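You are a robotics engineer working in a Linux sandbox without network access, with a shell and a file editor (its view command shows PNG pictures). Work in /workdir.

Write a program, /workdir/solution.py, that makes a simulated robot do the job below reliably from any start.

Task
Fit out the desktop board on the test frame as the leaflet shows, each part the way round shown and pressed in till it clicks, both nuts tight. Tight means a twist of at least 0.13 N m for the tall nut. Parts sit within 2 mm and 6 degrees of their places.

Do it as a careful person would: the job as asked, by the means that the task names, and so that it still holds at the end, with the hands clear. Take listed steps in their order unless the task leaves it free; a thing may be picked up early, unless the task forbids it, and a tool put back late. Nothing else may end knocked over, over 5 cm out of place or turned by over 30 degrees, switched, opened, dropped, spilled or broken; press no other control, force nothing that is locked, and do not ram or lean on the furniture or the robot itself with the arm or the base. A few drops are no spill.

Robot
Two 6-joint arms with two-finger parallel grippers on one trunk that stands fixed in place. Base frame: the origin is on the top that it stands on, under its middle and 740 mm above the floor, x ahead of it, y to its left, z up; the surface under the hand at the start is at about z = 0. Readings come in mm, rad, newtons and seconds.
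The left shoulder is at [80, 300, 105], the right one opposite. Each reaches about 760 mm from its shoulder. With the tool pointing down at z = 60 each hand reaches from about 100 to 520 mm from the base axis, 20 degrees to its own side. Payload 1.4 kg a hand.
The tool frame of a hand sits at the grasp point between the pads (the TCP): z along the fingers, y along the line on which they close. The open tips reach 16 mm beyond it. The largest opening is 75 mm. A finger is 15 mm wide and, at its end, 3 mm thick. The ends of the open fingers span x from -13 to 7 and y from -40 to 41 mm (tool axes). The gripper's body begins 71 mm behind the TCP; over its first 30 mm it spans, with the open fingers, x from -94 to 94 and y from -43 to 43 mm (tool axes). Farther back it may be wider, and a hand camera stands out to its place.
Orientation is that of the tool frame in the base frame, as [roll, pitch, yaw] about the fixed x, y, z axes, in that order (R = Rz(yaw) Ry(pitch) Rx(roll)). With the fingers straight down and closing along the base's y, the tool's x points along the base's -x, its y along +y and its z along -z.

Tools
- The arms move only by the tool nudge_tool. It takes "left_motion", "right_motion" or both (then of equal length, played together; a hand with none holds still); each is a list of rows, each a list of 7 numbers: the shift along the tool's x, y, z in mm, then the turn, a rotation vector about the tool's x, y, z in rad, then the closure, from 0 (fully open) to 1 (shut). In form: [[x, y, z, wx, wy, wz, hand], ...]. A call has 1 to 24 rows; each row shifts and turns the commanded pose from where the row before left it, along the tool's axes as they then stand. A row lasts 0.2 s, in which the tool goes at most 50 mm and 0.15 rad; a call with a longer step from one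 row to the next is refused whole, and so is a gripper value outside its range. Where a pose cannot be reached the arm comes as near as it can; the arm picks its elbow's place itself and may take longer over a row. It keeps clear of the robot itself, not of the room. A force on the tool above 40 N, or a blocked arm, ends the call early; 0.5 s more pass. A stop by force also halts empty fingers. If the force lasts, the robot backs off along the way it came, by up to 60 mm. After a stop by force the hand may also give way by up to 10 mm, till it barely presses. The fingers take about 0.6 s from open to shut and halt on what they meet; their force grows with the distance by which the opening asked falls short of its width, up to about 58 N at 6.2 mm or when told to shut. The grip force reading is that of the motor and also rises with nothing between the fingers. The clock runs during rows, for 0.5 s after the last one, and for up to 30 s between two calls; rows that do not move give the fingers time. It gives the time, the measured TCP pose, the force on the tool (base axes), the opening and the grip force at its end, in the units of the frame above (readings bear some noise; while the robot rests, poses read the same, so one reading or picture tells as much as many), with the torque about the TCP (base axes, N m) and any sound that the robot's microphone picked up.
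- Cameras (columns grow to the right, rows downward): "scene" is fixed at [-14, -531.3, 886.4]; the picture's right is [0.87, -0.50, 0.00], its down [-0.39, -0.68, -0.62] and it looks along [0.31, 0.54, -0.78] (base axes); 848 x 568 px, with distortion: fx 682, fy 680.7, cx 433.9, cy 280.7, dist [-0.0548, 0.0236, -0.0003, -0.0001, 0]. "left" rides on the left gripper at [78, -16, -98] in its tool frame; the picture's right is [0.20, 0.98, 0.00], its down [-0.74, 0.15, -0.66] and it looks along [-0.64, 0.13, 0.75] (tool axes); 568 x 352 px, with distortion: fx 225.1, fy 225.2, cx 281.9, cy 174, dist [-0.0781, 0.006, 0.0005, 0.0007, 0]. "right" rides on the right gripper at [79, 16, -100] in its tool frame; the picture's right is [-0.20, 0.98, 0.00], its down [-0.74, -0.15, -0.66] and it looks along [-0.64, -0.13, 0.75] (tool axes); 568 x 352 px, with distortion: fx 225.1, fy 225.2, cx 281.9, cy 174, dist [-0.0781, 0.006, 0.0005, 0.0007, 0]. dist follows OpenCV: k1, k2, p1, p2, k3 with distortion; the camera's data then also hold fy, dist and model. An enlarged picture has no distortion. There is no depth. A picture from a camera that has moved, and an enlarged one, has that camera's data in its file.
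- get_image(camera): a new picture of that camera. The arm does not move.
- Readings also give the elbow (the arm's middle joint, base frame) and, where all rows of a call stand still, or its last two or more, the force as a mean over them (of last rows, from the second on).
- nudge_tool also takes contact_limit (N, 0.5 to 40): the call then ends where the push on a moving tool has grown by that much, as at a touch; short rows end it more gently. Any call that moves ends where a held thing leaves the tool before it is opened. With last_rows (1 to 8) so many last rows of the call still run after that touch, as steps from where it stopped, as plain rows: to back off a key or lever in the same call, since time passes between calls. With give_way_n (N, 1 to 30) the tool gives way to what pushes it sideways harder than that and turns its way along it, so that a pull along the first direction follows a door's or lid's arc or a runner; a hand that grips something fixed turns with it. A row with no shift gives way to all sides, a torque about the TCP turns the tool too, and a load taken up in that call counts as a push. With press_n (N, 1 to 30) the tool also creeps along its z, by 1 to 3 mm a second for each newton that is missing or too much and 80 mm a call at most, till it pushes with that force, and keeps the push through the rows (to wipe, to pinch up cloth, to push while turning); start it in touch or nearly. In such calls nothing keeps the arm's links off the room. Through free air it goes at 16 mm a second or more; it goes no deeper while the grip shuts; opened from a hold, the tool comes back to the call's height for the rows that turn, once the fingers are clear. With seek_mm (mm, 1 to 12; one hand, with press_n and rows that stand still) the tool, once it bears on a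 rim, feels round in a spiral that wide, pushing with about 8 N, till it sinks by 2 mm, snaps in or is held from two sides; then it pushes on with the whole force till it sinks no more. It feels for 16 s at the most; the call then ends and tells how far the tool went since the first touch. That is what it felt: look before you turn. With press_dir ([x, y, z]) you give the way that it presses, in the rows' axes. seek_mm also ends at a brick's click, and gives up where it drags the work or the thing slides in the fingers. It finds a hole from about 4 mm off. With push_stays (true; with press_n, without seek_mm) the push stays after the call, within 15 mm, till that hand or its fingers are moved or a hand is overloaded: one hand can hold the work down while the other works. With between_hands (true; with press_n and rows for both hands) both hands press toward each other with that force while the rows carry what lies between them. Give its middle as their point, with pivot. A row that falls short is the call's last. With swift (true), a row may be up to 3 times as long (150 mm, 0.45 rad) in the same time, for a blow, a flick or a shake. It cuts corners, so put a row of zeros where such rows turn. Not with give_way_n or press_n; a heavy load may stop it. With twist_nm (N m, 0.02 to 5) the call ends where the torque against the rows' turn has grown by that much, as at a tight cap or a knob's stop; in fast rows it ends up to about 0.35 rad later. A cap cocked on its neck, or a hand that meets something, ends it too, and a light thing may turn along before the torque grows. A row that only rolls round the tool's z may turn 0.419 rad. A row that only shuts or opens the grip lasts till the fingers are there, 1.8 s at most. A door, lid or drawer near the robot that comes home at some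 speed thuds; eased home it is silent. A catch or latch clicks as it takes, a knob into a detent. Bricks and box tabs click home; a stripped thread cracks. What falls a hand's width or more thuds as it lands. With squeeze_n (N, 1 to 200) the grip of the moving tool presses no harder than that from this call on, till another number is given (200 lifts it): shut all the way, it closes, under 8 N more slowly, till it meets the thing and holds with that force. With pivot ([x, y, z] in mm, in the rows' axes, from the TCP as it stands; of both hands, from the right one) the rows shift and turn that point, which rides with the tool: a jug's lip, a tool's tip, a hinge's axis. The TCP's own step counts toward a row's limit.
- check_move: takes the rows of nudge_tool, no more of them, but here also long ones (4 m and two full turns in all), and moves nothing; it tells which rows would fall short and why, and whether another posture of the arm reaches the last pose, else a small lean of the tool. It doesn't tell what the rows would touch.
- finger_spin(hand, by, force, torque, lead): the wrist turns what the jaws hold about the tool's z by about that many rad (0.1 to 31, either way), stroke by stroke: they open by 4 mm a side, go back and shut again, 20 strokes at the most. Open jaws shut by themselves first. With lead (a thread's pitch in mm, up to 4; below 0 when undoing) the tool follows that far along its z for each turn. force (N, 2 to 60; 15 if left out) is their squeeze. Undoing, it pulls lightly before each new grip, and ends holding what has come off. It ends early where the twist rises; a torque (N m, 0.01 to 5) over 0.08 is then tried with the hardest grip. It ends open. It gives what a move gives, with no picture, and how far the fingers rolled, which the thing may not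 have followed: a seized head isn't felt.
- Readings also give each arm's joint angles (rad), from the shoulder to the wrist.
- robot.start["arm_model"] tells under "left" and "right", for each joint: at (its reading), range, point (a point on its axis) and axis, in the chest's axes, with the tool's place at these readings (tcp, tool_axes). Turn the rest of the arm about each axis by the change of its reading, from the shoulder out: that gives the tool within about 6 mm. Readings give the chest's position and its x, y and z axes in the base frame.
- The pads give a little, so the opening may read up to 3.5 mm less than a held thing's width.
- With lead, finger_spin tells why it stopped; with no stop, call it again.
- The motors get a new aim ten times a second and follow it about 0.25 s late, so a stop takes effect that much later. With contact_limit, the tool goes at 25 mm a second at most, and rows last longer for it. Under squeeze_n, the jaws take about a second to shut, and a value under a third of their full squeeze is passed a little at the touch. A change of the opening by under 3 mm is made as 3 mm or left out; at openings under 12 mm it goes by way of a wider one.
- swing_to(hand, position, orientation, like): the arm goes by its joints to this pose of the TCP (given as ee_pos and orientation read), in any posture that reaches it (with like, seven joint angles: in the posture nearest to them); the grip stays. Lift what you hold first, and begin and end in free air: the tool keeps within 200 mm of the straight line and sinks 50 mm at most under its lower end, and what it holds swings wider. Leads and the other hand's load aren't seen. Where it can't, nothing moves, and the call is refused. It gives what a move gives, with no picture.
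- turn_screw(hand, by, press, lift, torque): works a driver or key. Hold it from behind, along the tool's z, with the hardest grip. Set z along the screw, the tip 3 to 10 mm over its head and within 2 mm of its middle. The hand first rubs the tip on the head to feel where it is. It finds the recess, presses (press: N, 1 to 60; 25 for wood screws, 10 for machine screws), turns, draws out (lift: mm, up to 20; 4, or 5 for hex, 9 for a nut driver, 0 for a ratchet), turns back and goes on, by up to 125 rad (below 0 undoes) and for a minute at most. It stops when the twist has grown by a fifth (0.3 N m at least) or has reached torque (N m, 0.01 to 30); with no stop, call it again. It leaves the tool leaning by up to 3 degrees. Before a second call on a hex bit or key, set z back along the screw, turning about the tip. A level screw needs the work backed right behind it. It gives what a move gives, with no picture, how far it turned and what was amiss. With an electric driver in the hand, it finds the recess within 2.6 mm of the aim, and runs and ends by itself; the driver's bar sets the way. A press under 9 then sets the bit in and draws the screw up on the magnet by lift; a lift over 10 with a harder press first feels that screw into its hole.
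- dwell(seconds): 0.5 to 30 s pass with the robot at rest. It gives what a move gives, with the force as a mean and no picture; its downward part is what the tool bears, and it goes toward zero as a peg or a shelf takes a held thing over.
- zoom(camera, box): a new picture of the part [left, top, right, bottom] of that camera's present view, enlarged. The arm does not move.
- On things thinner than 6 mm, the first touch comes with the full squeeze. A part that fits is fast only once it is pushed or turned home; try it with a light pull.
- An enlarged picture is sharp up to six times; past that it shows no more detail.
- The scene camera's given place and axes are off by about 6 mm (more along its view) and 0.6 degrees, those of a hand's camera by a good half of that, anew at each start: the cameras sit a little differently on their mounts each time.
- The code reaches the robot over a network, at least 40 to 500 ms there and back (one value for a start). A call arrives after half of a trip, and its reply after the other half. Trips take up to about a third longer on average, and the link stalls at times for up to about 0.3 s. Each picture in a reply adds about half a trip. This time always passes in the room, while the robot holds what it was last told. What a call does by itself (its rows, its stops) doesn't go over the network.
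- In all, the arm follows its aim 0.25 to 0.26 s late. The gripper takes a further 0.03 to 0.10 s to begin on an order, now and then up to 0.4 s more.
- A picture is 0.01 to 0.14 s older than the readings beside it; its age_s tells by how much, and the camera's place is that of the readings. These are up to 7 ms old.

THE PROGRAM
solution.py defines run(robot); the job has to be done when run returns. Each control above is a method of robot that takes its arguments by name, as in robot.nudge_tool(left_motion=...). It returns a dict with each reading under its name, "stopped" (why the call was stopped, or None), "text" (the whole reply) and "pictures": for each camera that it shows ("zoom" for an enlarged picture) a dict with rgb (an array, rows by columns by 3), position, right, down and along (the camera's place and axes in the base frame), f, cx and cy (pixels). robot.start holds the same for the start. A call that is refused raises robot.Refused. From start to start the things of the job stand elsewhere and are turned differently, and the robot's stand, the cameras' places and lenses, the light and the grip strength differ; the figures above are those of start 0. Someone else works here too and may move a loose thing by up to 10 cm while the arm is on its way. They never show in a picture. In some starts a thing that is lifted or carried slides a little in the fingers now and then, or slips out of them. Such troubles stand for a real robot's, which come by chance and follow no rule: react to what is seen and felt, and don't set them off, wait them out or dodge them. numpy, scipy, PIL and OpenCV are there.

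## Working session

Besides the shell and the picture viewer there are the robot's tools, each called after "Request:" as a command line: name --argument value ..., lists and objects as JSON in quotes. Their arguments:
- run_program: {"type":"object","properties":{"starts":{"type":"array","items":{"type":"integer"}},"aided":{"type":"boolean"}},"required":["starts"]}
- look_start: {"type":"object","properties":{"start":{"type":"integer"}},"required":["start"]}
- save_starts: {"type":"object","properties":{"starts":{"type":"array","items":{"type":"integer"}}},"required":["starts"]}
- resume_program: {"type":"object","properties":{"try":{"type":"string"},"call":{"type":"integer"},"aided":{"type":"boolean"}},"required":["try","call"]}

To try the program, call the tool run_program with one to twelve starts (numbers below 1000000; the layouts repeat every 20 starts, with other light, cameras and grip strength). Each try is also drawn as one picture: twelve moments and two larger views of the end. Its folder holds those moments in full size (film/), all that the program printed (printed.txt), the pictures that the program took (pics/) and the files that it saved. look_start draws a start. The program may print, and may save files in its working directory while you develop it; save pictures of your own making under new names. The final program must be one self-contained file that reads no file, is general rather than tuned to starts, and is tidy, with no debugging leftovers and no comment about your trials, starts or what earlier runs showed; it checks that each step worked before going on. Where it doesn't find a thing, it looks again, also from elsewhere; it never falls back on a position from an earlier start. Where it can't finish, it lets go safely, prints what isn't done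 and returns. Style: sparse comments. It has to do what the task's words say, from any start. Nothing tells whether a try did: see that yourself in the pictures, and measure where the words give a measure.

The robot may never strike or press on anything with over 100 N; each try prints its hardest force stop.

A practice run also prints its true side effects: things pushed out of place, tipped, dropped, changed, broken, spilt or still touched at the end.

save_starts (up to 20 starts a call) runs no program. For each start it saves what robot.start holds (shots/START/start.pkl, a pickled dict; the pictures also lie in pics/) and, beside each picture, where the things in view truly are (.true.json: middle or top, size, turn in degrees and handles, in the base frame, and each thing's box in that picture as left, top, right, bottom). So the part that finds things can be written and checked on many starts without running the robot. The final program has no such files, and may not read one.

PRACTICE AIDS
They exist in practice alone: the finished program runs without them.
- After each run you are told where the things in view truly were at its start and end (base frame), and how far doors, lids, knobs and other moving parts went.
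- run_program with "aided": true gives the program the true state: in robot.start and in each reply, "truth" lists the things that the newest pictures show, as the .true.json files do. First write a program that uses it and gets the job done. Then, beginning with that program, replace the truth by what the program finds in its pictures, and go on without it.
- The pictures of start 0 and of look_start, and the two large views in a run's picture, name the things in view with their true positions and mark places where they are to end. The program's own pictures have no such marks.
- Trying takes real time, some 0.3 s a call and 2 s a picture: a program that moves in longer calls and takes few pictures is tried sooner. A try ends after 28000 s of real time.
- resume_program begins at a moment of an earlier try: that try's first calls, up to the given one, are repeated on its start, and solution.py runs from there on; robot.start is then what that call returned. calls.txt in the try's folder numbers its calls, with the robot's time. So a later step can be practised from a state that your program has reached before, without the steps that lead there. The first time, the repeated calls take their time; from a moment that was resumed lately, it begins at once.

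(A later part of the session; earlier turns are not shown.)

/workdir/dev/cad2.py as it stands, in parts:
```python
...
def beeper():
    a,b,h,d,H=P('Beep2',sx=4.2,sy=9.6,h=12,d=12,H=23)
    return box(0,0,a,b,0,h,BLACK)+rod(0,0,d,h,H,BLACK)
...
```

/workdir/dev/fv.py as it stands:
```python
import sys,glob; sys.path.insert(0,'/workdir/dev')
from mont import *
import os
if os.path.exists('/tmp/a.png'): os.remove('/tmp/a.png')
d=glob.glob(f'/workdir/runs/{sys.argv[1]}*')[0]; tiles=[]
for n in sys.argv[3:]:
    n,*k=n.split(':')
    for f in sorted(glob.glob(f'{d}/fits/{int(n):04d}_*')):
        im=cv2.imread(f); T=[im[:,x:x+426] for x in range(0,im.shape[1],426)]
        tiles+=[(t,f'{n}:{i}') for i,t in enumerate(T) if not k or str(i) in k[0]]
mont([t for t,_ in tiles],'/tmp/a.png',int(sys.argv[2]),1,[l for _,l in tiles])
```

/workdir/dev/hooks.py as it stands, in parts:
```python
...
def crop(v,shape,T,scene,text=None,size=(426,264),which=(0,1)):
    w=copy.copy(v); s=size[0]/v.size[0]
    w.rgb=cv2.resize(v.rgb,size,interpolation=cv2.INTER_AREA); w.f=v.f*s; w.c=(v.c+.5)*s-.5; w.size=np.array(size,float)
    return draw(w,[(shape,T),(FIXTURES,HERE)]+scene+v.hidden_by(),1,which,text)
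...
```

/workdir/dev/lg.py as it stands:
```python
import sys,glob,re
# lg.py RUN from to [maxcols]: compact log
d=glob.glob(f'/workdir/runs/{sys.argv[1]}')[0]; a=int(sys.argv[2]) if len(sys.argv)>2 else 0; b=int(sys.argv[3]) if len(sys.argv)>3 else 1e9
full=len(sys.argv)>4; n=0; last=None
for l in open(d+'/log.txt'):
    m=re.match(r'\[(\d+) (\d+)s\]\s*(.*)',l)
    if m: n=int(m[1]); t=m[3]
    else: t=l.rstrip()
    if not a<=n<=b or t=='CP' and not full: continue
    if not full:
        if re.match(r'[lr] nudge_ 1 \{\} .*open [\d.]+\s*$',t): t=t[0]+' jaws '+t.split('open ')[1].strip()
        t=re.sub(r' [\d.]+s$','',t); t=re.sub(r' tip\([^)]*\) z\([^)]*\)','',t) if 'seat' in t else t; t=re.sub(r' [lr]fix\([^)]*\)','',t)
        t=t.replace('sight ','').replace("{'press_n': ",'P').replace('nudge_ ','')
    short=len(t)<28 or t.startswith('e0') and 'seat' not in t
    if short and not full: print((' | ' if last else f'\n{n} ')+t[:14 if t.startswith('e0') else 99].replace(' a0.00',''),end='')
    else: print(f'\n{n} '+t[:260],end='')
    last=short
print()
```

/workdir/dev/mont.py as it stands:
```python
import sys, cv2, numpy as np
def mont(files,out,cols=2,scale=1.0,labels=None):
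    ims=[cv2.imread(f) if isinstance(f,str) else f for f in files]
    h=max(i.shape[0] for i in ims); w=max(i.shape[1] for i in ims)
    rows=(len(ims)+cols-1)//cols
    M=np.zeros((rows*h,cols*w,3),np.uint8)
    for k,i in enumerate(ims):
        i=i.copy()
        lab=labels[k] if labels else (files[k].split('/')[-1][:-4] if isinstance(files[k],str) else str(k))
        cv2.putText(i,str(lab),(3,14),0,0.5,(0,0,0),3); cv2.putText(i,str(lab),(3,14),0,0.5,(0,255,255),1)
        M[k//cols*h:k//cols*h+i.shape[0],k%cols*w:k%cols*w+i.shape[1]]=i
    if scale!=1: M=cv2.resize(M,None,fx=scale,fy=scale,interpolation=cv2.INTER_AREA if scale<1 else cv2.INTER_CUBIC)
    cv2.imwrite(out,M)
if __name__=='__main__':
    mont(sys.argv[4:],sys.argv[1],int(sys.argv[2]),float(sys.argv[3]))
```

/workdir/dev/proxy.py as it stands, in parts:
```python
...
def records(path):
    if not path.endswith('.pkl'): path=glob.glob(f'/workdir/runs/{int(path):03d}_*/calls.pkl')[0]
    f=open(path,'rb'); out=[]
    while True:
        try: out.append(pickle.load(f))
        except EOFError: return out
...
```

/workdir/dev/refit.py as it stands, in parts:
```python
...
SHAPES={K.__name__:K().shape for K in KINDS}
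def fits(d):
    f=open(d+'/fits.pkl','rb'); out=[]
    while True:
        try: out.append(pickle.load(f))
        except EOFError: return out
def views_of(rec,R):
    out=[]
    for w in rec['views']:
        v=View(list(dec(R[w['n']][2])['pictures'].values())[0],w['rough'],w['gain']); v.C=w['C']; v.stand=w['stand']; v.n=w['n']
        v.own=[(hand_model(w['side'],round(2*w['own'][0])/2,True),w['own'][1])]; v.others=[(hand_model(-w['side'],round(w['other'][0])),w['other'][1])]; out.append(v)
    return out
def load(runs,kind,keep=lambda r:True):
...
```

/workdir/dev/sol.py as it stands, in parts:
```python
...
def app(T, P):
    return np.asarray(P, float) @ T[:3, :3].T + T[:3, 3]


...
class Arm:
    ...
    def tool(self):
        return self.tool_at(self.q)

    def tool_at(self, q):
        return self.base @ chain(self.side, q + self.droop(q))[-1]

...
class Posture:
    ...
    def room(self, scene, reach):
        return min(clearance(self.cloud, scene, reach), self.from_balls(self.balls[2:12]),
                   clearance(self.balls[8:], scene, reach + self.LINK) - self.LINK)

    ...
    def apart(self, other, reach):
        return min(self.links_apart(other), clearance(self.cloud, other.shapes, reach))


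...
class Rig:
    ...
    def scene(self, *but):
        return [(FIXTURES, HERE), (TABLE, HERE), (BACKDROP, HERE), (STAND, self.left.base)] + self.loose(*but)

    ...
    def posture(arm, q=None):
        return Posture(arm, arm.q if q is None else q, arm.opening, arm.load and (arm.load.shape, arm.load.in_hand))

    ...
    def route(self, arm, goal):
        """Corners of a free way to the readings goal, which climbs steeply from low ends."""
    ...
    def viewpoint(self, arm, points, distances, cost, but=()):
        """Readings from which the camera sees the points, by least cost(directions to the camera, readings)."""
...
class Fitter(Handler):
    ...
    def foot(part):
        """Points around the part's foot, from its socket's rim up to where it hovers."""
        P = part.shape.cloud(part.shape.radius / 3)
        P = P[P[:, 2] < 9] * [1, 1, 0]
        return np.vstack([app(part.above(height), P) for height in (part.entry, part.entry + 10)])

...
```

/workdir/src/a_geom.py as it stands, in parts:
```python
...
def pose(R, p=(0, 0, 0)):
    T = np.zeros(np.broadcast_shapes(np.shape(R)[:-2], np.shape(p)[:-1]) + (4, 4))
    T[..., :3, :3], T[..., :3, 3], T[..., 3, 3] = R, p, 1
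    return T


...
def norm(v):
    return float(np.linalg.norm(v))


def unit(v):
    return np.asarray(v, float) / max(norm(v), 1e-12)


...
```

```bash
cd /workdir; python3 dev/lg.py 017_start17 60 | cut -c1-150| grep -v -e '^[0-9]* [lr] jaws' -e 'File' -e '~~'; python3 dev/fv.py 017_start10 4 90 108 117 
```

```text
62 inspect boot stick e0.80 c0.82 at (-69.0 -313.9 -22.8) z (-0.01 0.00 1.00)
62 plan boot stick 0.1 ['r tip(0 0 31) z(0.0 0.0 -1.0) w9.1']
72 plan boot stick -0.8 ['r tip(0 -0 31) z(-0.0 -0.0 -1.0) w9.1']
79 e0.74 a0.79 c0.72 seat(-1.4 -0.3 18.6 -0.6 0.8 -1.8)
84 e0.70 a0.80 c0.69 seat(0.3 -1.8 12.6 0.2 -0.4 -0.7)
89 e0.73 a0.79 c0.71 seat(0.8 -0.1 15.4 -0.1 0.1 -0.2)
94 e0.72 a0.78 c0.70 seat(0.1 -0.1 13.0 -0.2 0.2 0.0)
95 r 8 P6} tip (68.4 -38.6 37.5) F (3 2 6) open 8.0  
99 e0.68 a0.80 c0.68 seat(0.2 0.2 6.8 0.2 -0.7 0.3)
100 r 8 P12} tip (68.3 -38.7 35.7) F (2 3 12) open 8.0  
104 e0.66 a0.80 c0.67 seat(0.2 0.2 5.6 0.1 -1.2 0.6)
105 r 8 P20} tip (67.8 -38.5 31.6) F (0 2 18) open 8.0  {'heard': 'snap'}
109 e0.70 a0.81 c0.75 seat(0.2 0.4 0.4 -0.2 -1.6 1.6)
110 r 6 P1} tip (68.3 -37.8 34.4) F (-3 -1 6) open 8.0  
114 e0.70 a0.80 c0.74 seat(0.2 0.3 0.4 -0.7 -1.0 1.5)
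120 e0.67 a0.81 c0.78 seat(0.2 0.0 0.2 -1.1 -1.1 1.5)
125 inspect beeper e0.90 c0.71 at (-131.7 -145.9 -15.3) z (0.01 -1.00 0.02)
125 plan beeper 3.4 ['r tip(-1 2 5) z(-0.2 0.9 0.3) w10.8', 'l tip(1 1 13) z(0.2 0.1 -1.0) w12']
132 r 1 {} tip (-124.3 -154.7 -12.4) F (-2 2 9) open 0.0 stopped in row 1 (right hand): the force on the tool passed its limit at 42 
132     bring(r,p); arm=p.holder; c0=r.clicks; checkpoint(r)
132     r.inspect(p); pl=r.plan(p); r.pick(p,*pl[0])
132     self.close_on(arm, part, grip)
132     raise Trouble(f"the {part.name} is not between the fingers")
132 sol.Trouble: the beeper is not between the fingers
132 
136 inspect test card e0.76 c0.59 at (59.1 -244.3 -20.6) z (0.00 -0.10 0.99)
136 plan test card 0.4 ['r tip(2 -3 38) z(0.3 0.0 -1.0) w8']
145 plan test card -0.7 ['r tip(2 -4 40) z(0.3 -0.0 -1.0) w8']
152 e0.63 a0.80 c0.60 seat(1.2 -5.9 10.1 -0.5 -0.2 0.3)
157 e0.69 a0.78 c0.59 seat(3.2 -1.8 11.9 -0.2 -0.4 0.3)
162 e0.72 a0.77 c0.59 seat(-0.4 0.2 7.2 0.3 0.5 0.1)
167 e0.62 a0.77 c0.59 seat(-1.5 1.0 10.8 0.4 0.2 -0.3)
172 e0.66 a0.77 c0.59 seat(-0.7 1.0 9.5 -0.0 0.5 -0.2)
177 e0.62 a0.77 c0.59 seat(-0.5 -0.6 10.1 -0.1 -0.2 0.0)
178 r 8 P6} tip (37.6 88.3 41.6) F (4 5 4) open 6.8  
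182 e0.65 a0.76 c0.65 seat(0.8 1.4 0.2 0.9 -0.9 1.7)
183 r 8 P12} tip (38.2 88.5 40.5) F (3 3 12) open 7.0  {'heard': 'snap'}
187 e0.69 a0.76 c0.65 seat(0.9 1.3 -0.4 0.9 -0.8 1.6)
188 r 6 P1} tip (38.8 88.5 42.2) F (-2 -3 5) open 6.8  
192 e0.69 a0.76 c0.66 seat(0.8 1.3 -0.1 0.7 -0.6 1.7)
198 e0.69 a0.76 c0.68 seat(0.8 1.4 -0.3 1.1 -0.2 1.3)
203 inspect memory stick e0.82 c0.69 at (-37.7 250.6 -22.2) z (0.08 -0.01 1.00)
203 plan memory stick 0.7 ['l tip(0 -2 16) z(0.0 -0.3 -1.0) w6.6']
212 plan memory stick -0.7 ['l tip(1 -4 15) z(0.0 -0.3 -1.0) w6.6']
219 e0.74 a0.85 c0.65 seat(2.8 -2.3 22.0 -0.1 -2.4 0.1)
224 e0.74 a0.86 c0.66 seat(-0.3 2.4 16.1 0.9 0.2 0.4)
229 e0.70 a0.86 c0.66 seat(0.7 0.0 19.9 -0.2 -0.2 0.1)
234 e0.69 a0.86 c0.66 seat(1.1 -0.8 18.9 -0.3 -0.3 0.1)
239 e0.72 a0.86 c0.65 seat(-0.8 0.1 17.4 -0.1 0.7 -0.2)
244 e0.69 a0.86 c0.64 seat(-0.8 -0.7 17.5 -0.3 1.7 -0.4)
249 e0.69 a0.86 c0.66 seat(0.8 0.3 18.4 -0.0 -1.6 0.1)
251 l 8 P6} tip (-44.7 -26.3 25.3) F (-0 -1 4) open 6.0  
255 e0.72 a0.86 c0.66 seat(0.3 -0.3 9.9 0.0 -0.6 0.2)
256 l 8 P12} tip (-45.7 -26.8 20.7) F (-0 -1 11) open 6.0  
260 e0.65 a0.83 c0.65 seat(-0.1 -0.7 4.4 -0.4 0.6 0.1)
261 l 8 P20} tip (-46.2 -26.8 20.3) F (-0 0 20) open 6.0  
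265 e0.67 a0.82 c0.64 seat(-0.2 -0.9 3.9 -0.9 0.5 0.1)
266 l 8 P29} tip (-46.7 -25.0 15.3) F (-1 2 26) open 6.0  
270 e0.68 a0.71 c0.66 seat(0.6 0.9 2.5 -1.2 0.1 0.4)
271 l 6 P1} tip (-45.0 -26.9 28.5) F (-3 7 7) open 6.0  
275 e0.61 a0.68 c0.62 seat(-0.0 -0.8 3.6 -1.2 0.6 0.2)
281 e0.66 a0.83 c0.68 seat(0.1 0.1 4.2 -0.1 0.5 0.3)
285 e0.72 a0.87 c0.75 seat(-0.3 0.0 4.1 -0.4 1.5 0.2)
287 e0.75 a0.86 c0.76 seat(-0.2 -0.1 4.4 -0.5 1.1 0.1)
289 r 12 P30} tip (-49.1 -75.7 30.0) F (2 1 25) open 0.0  
291 e0.83 a0.85 c0.78 seat(-0.2 0.1 2.2 1.6 -4.5 -0.1)
294 e0.90 a0.84 c0.73 seat(-0.1 0.4 1.8 1.7 -4.2 0.1)
296 e0.91 a0.83 c0.71 seat(-0.1 0.4 1.5 1.5 -4.1 -0.0)
298 r 12 P30} tip (-49.1 25.3 26.5) F (1 3 25) open 0.0  {'heard': 'snap'}
300 e0.89 a0.84 c0.76 seat(0.6 0.7 -0.8 0.5 -5.8 0.2)
```

View /tmp/a.png

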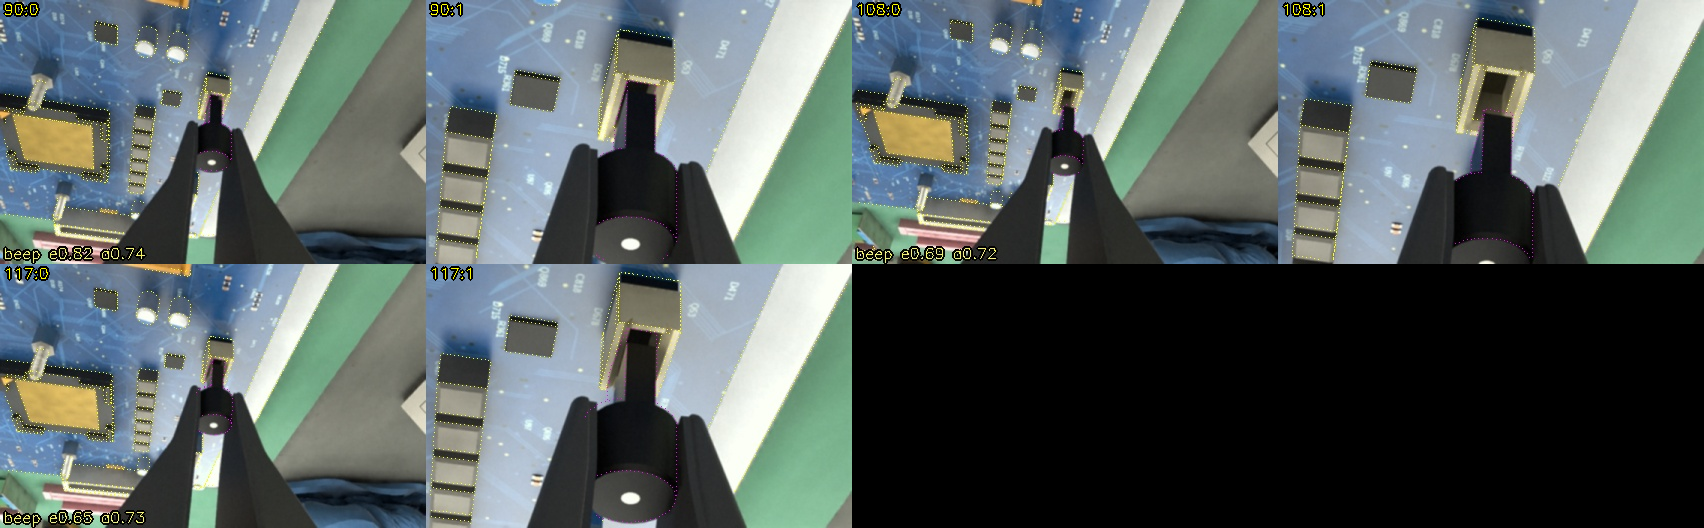

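```bash
cd /workdir
python3 dev/lg.py 017_start17 125 132 full | head -12| cut -c1-330; ls runs/017_start10/cp runs/017_start1/cp runs/017_start0/cp; cat > /tmp/t.py <<'E'
import sys; sys.path.insert(0,'/workdir/dev')
from hooks import *
for f in ('017_start10/cp/0108','017_start1/cp/0151'):
    r=pickle.load(open(f'/workdir/runs/{f}.pkl','rb')); arm=[a for a in r.arms if a.load][0]; p=arm.load; h=arm.other
    own=unit((arm.tool @ arm.eye)[:3, 3] - p.seat[:3, 3]); pts=r.foot(p); near=max(140.0, 1.3 * norm(np.ptp(pts, axis=0)))
    print(arm.name,arm.q,h.q,own,arm.tool[:3,0])
    try:
        q=r.viewpoint(h,pts,near+np.array([0,50,110,190]),lambda ways, q: 3 * (ways @ own) ** 2 + 3 * (ways[:, 2] - 0.45) ** 2,[p]); print('view',q,(h.tool_at(q)@h.eye)[:3,3])
        t=time.time(); print('route',r.route(h,q),time.time()-t); P=r.posture(h); print(P.apart(r.posture(arm),30),P.room(r.scene(),30))
    except Trouble as e: print(e)
E
python3 /tmp/t.py;  python3 dev/fv.py 017_start17 4 125 128 130
```

```text
125 inspect beeper e0.90 c0.71 at (-131.7 -145.9 -15.3) z (0.01 -1.00 0.02) 1.7s
125 plan beeper 3.4 ['r tip(-1 2 5) z(-0.2 0.9 0.3) w10.8', 'l tip(1 1 13) z(0.2 0.1 -1.0) w12'] 2.9s
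126 r nudge_ 1 {} tip (-100.1 -103.1 40.5) F (0 0 2) open 21.1  
128 sight e0.83 a0.66 c0.70 rfix(0.9 0.8 -2.0) 0.1s
130 sight e0.82 a0.55 c0.75 rfix(0.6 1.1 -1.9) 0.1s
132 r nudge_ 1 {} tip (-124.3 -154.7 -12.4) F (-2 2 9) open 0.0 stopped in row 1 (right hand): the force on the tool passed its limit at 42 
132 FAIL 6, in run
132     try: one(r,p)
132          ~~~^^^^^
132   File "/workdir/dev/exp4.py", line 20, in one
132     bring(r,p); arm=p.holder; c0=r.clicks; checkpoint(r)
runs/017_start0/cp:
0128.pkl
0185.pkl
0263.pkl
0334.pkl

runs/017_start1/cp:
0085.pkl
0151.pkl
0215.pkl

runs/017_start10/cp:
0108.pkl
0192.pkl
left [ 0.65  0.69  1.08  1.18  1.35 -1.06] [-0.44  0.06  1.24  1.45  1.57 -0.  ] [-0.13  0.7   0.7 ] [ 0.02  0.96 -0.29]
view [ 1.03  0.13  2.31 -0.26  1.98 -1.12] [ -48.16 -106.64   86.64]
route None 0.7188577651977539
30 30
right [ 0.57  0.29  1.58  1.23  1.58 -1.04] [-0.45  0.05  1.25  1.45  1.56 -0.  ] [-0.08 -0.45  0.89] [-0.   -1.    0.01]
view [1.25 0.49 1.44 0.38 1.86 0.15] [-164.53   -8.03   86.78]
route [array([-0.45,  0.05,  1.25,  1.45,  1.56, -0.  ]), array([-0.45, -0.07,  1.25,  1.45,  1.56, -0.  ]), array([1.19, 0.09, 1.83, 0.59, 1.96, 0.47]), array([1.24, 0.48, 1.25, 0.57, 1.86, 0.15]), array([1.25, 0.49, 1.44, 0.38, 1.86, 0.15])] 0.5757567882537842
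30 30
```

View /tmp/a.png

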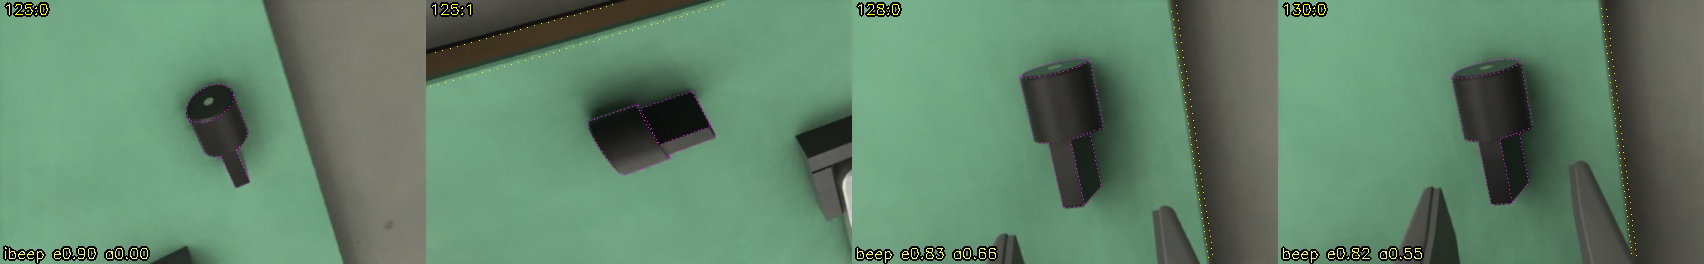

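```bash
cd /workdir; python3 - <<'E'
import sys; sys.path.insert(0,'dev')
from dbg import *
R=records('runs/017_start17/calls.pkl')
for n in (127,129,131,132):
    _,k,r=R[n]; T=pose(Rotation.from_euler('xyz',r['right_orientation']).as_matrix(),r['right_ee_pos']); print(n,app(T,[0,0,16]),'y',T[:3,1],'z',T[:3,2],r['right_force'],r['right_opening'],np.sum(k['right_motion'],0)[:6])
print(R[132][2]['stopped'])
E
python3 - <<'E'
import cv2,glob
print(sorted(glob.glob('/workdir/start0/pics/*')))
E
ls runs/00[3-6]*/pics | head -30
```

```text
127 [ 165.68 -189.95   37.27] y [-0.99  0.   -0.11] z [ 0.11 -0.24 -0.96] [0.2, -1.2, -0.1] 21.1 [36.39 24.55 30.76  0.23  0.94 -1.44]
129 [ 167.99 -194.8    26.54] y [-0.99 -0.02 -0.12] z [ 0.12 -0.25 -0.96] [0.4, -0.7, 2.0] 21.1 [ 1.66 -1.23 12.7   0.01  0.   -0.01]
131 [ 169.99 -197.93   14.12] y [-0.99 -0.01 -0.13] z [ 0.12 -0.25 -0.96] [-0.4, 0.8, 1.6] 21.1 [ 0.29 -0.62 13.25  0.   -0.01  0.  ]
132 [ 176.08 -201.27   18.98] y [-0.99 -0.03 -0.15] z [ 0.16 -0.27 -0.95] [0.1, 1.4, 1.2] 0.0 [0. 0. 0. 0. 0. 0.]
stopped in row 1 (right hand): the force on the tool passed its limit at 42 N (the readings are from after the stop); the commanded pose is now the measured one
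['/workdir/start0/pics/000_left.json', '/workdir/start0/pics/000_left.png', '/workdir/start0/pics/000_right.json', '/workdir/start0/pics/000_right.png', '/workdir/start0/pics/000_scene.json', '/workdir/start0/pics/000_scene.png']
runs/003_start0/pics:
000_left.json
000_left.png
000_right.json
000_right.png
000_scene.json
000_scene.png
056_left.json
056_left.png
057_zoom.json
057_zoom.png

runs/004_start0/pics:
000_left.json
000_left.png
000_right.json
000_right.png
000_scene.json
000_scene.png
004_left.json
004_left.png
005_zoom.json
005_zoom.png
007_left.json
007_left.png
008_zoom.json
008_zoom.png
011_left.json
011_left.png
012_zoom.json
```

```bash
cd /workdir; cat > dev/fv2.py <<'E'
import sys,glob; sys.path.insert(0,'/workdir/dev')
from refit import *
# fv2.py cols run:call:tiles ... full-res overlays with the present models
tiles=[]
for a in sys.argv[2:]:
    run,n,*k=a.split(':'); d=glob.glob(f'/workdir/runs/{run}')[0]; rec=[r for r in fits(d) if r['n']==int(n)][0]; R=records(d+'/calls.pkl')
    S=[(TABLE,HERE)]+[(SHAPES[q],T) for q,T in rec['scene']]
    for i,v in enumerate(views_of(rec,R)):
        if not k or str(i) in k[0]: tiles.append(crop(v,SHAPES[rec['part']],rec['T'],S,f'{run[4:]}:{n}:{i}',size=(568,351)))
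mont(tiles,'/tmp/a.png',int(sys.argv[1]),1,['']*99)
E
python3 dev/fv2.py 3 017_start13:89:13 017_start13:68 017_start13:266:13 017_start4:76:1 017_start4:181:13 017_start0:334:3
```

```text
Traceback (most recent call last):
  File "/workdir/dev/fv2.py", line 6, in <module>
    run,n,*k=a.split(':'); d=glob.glob(f'/workdir/runs/{run}')[0]; rec=[r for r in fits(d) if r['n']==int(n)][0]; R=records(d+'/calls.pkl')
                                                                       ~~~~~~~~~~~~~~~~~~~~~~~~~~~~~~~~~~~~~~^^^
IndexError: list index out of range
```

View /tmp/a.png

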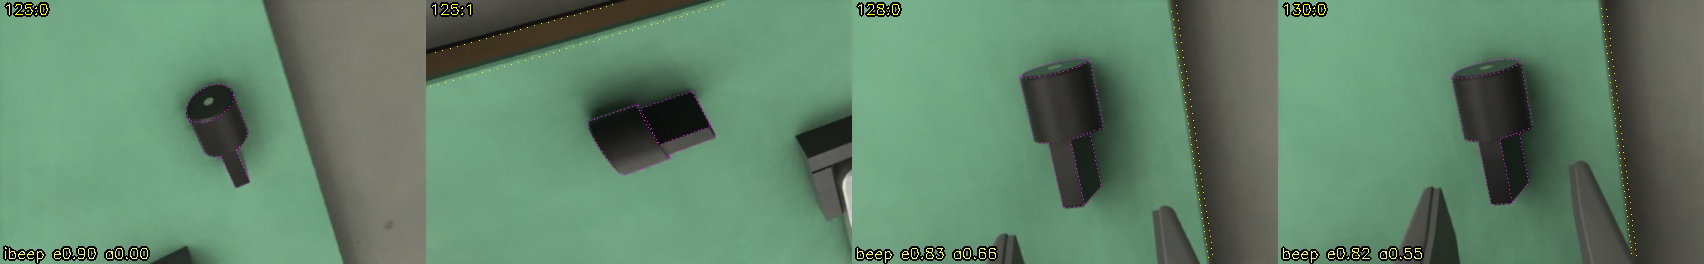

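```bash
cd /workdir && wc -l src/*.py dev/*.py
```

```text
   238 src/a_geom.py
   127 src/b_models.py
   159 src/c_parts.py
   240 src/d_vision.py
   225 src/e_find.py
   170 src/f_arm.py
   222 src/g_rig.py
    94 src/h_survey.py
   141 src/i_plan.py
   114 src/j_handle.py
    80 src/k_fit.py
   128 dev/base.py
     6 dev/build.py
    18 dev/c1.py
    92 dev/cad.py
    67 dev/cad2.py
    25 dev/cal0.py
    31 dev/dbg.py
    32 dev/det.py
    17 dev/det2.py
     2 dev/ed.py
    62 dev/exp1.py
    27 dev/exp2.py
    23 dev/exp3.py
    49 dev/exp4.py
    22 dev/fake.py
    24 dev/fit8.py
    14 dev/fit_board.py
    38 dev/fit_board2.py
    16 dev/fit_finger.py
    32 dev/fit_parts.py
    11 dev/fv.py
    10 dev/fv2.py
    19 dev/gk.py
    37 dev/gk2.py
    22 dev/grip0.py
    57 dev/hooks.py
    23 dev/k0.py
    34 dev/k1.py
    18 dev/lg.py
    10 dev/mk_survey.py
    15 dev/mont.py
    18 dev/o1.py
    13 dev/ortho.py
    21 dev/pl.py
    11 dev/pl2.py
    13 dev/pl3.py
    19 dev/pl4.py
    45 dev/proxy.py
     9 dev/r1.py
     6 dev/r2.py
    18 dev/rect.py
    37 dev/refit.py
     8 dev/rp1.py
     2 dev/rp2.py
    41 dev/sfm.py
    43 dev/sfm2.py
     6 dev/show.py
  1810 dev/sol.py
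  1706 dev/sol_011.py
  1304 dev/sol_old.py
    19 dev/trk.py
  7940 total
```

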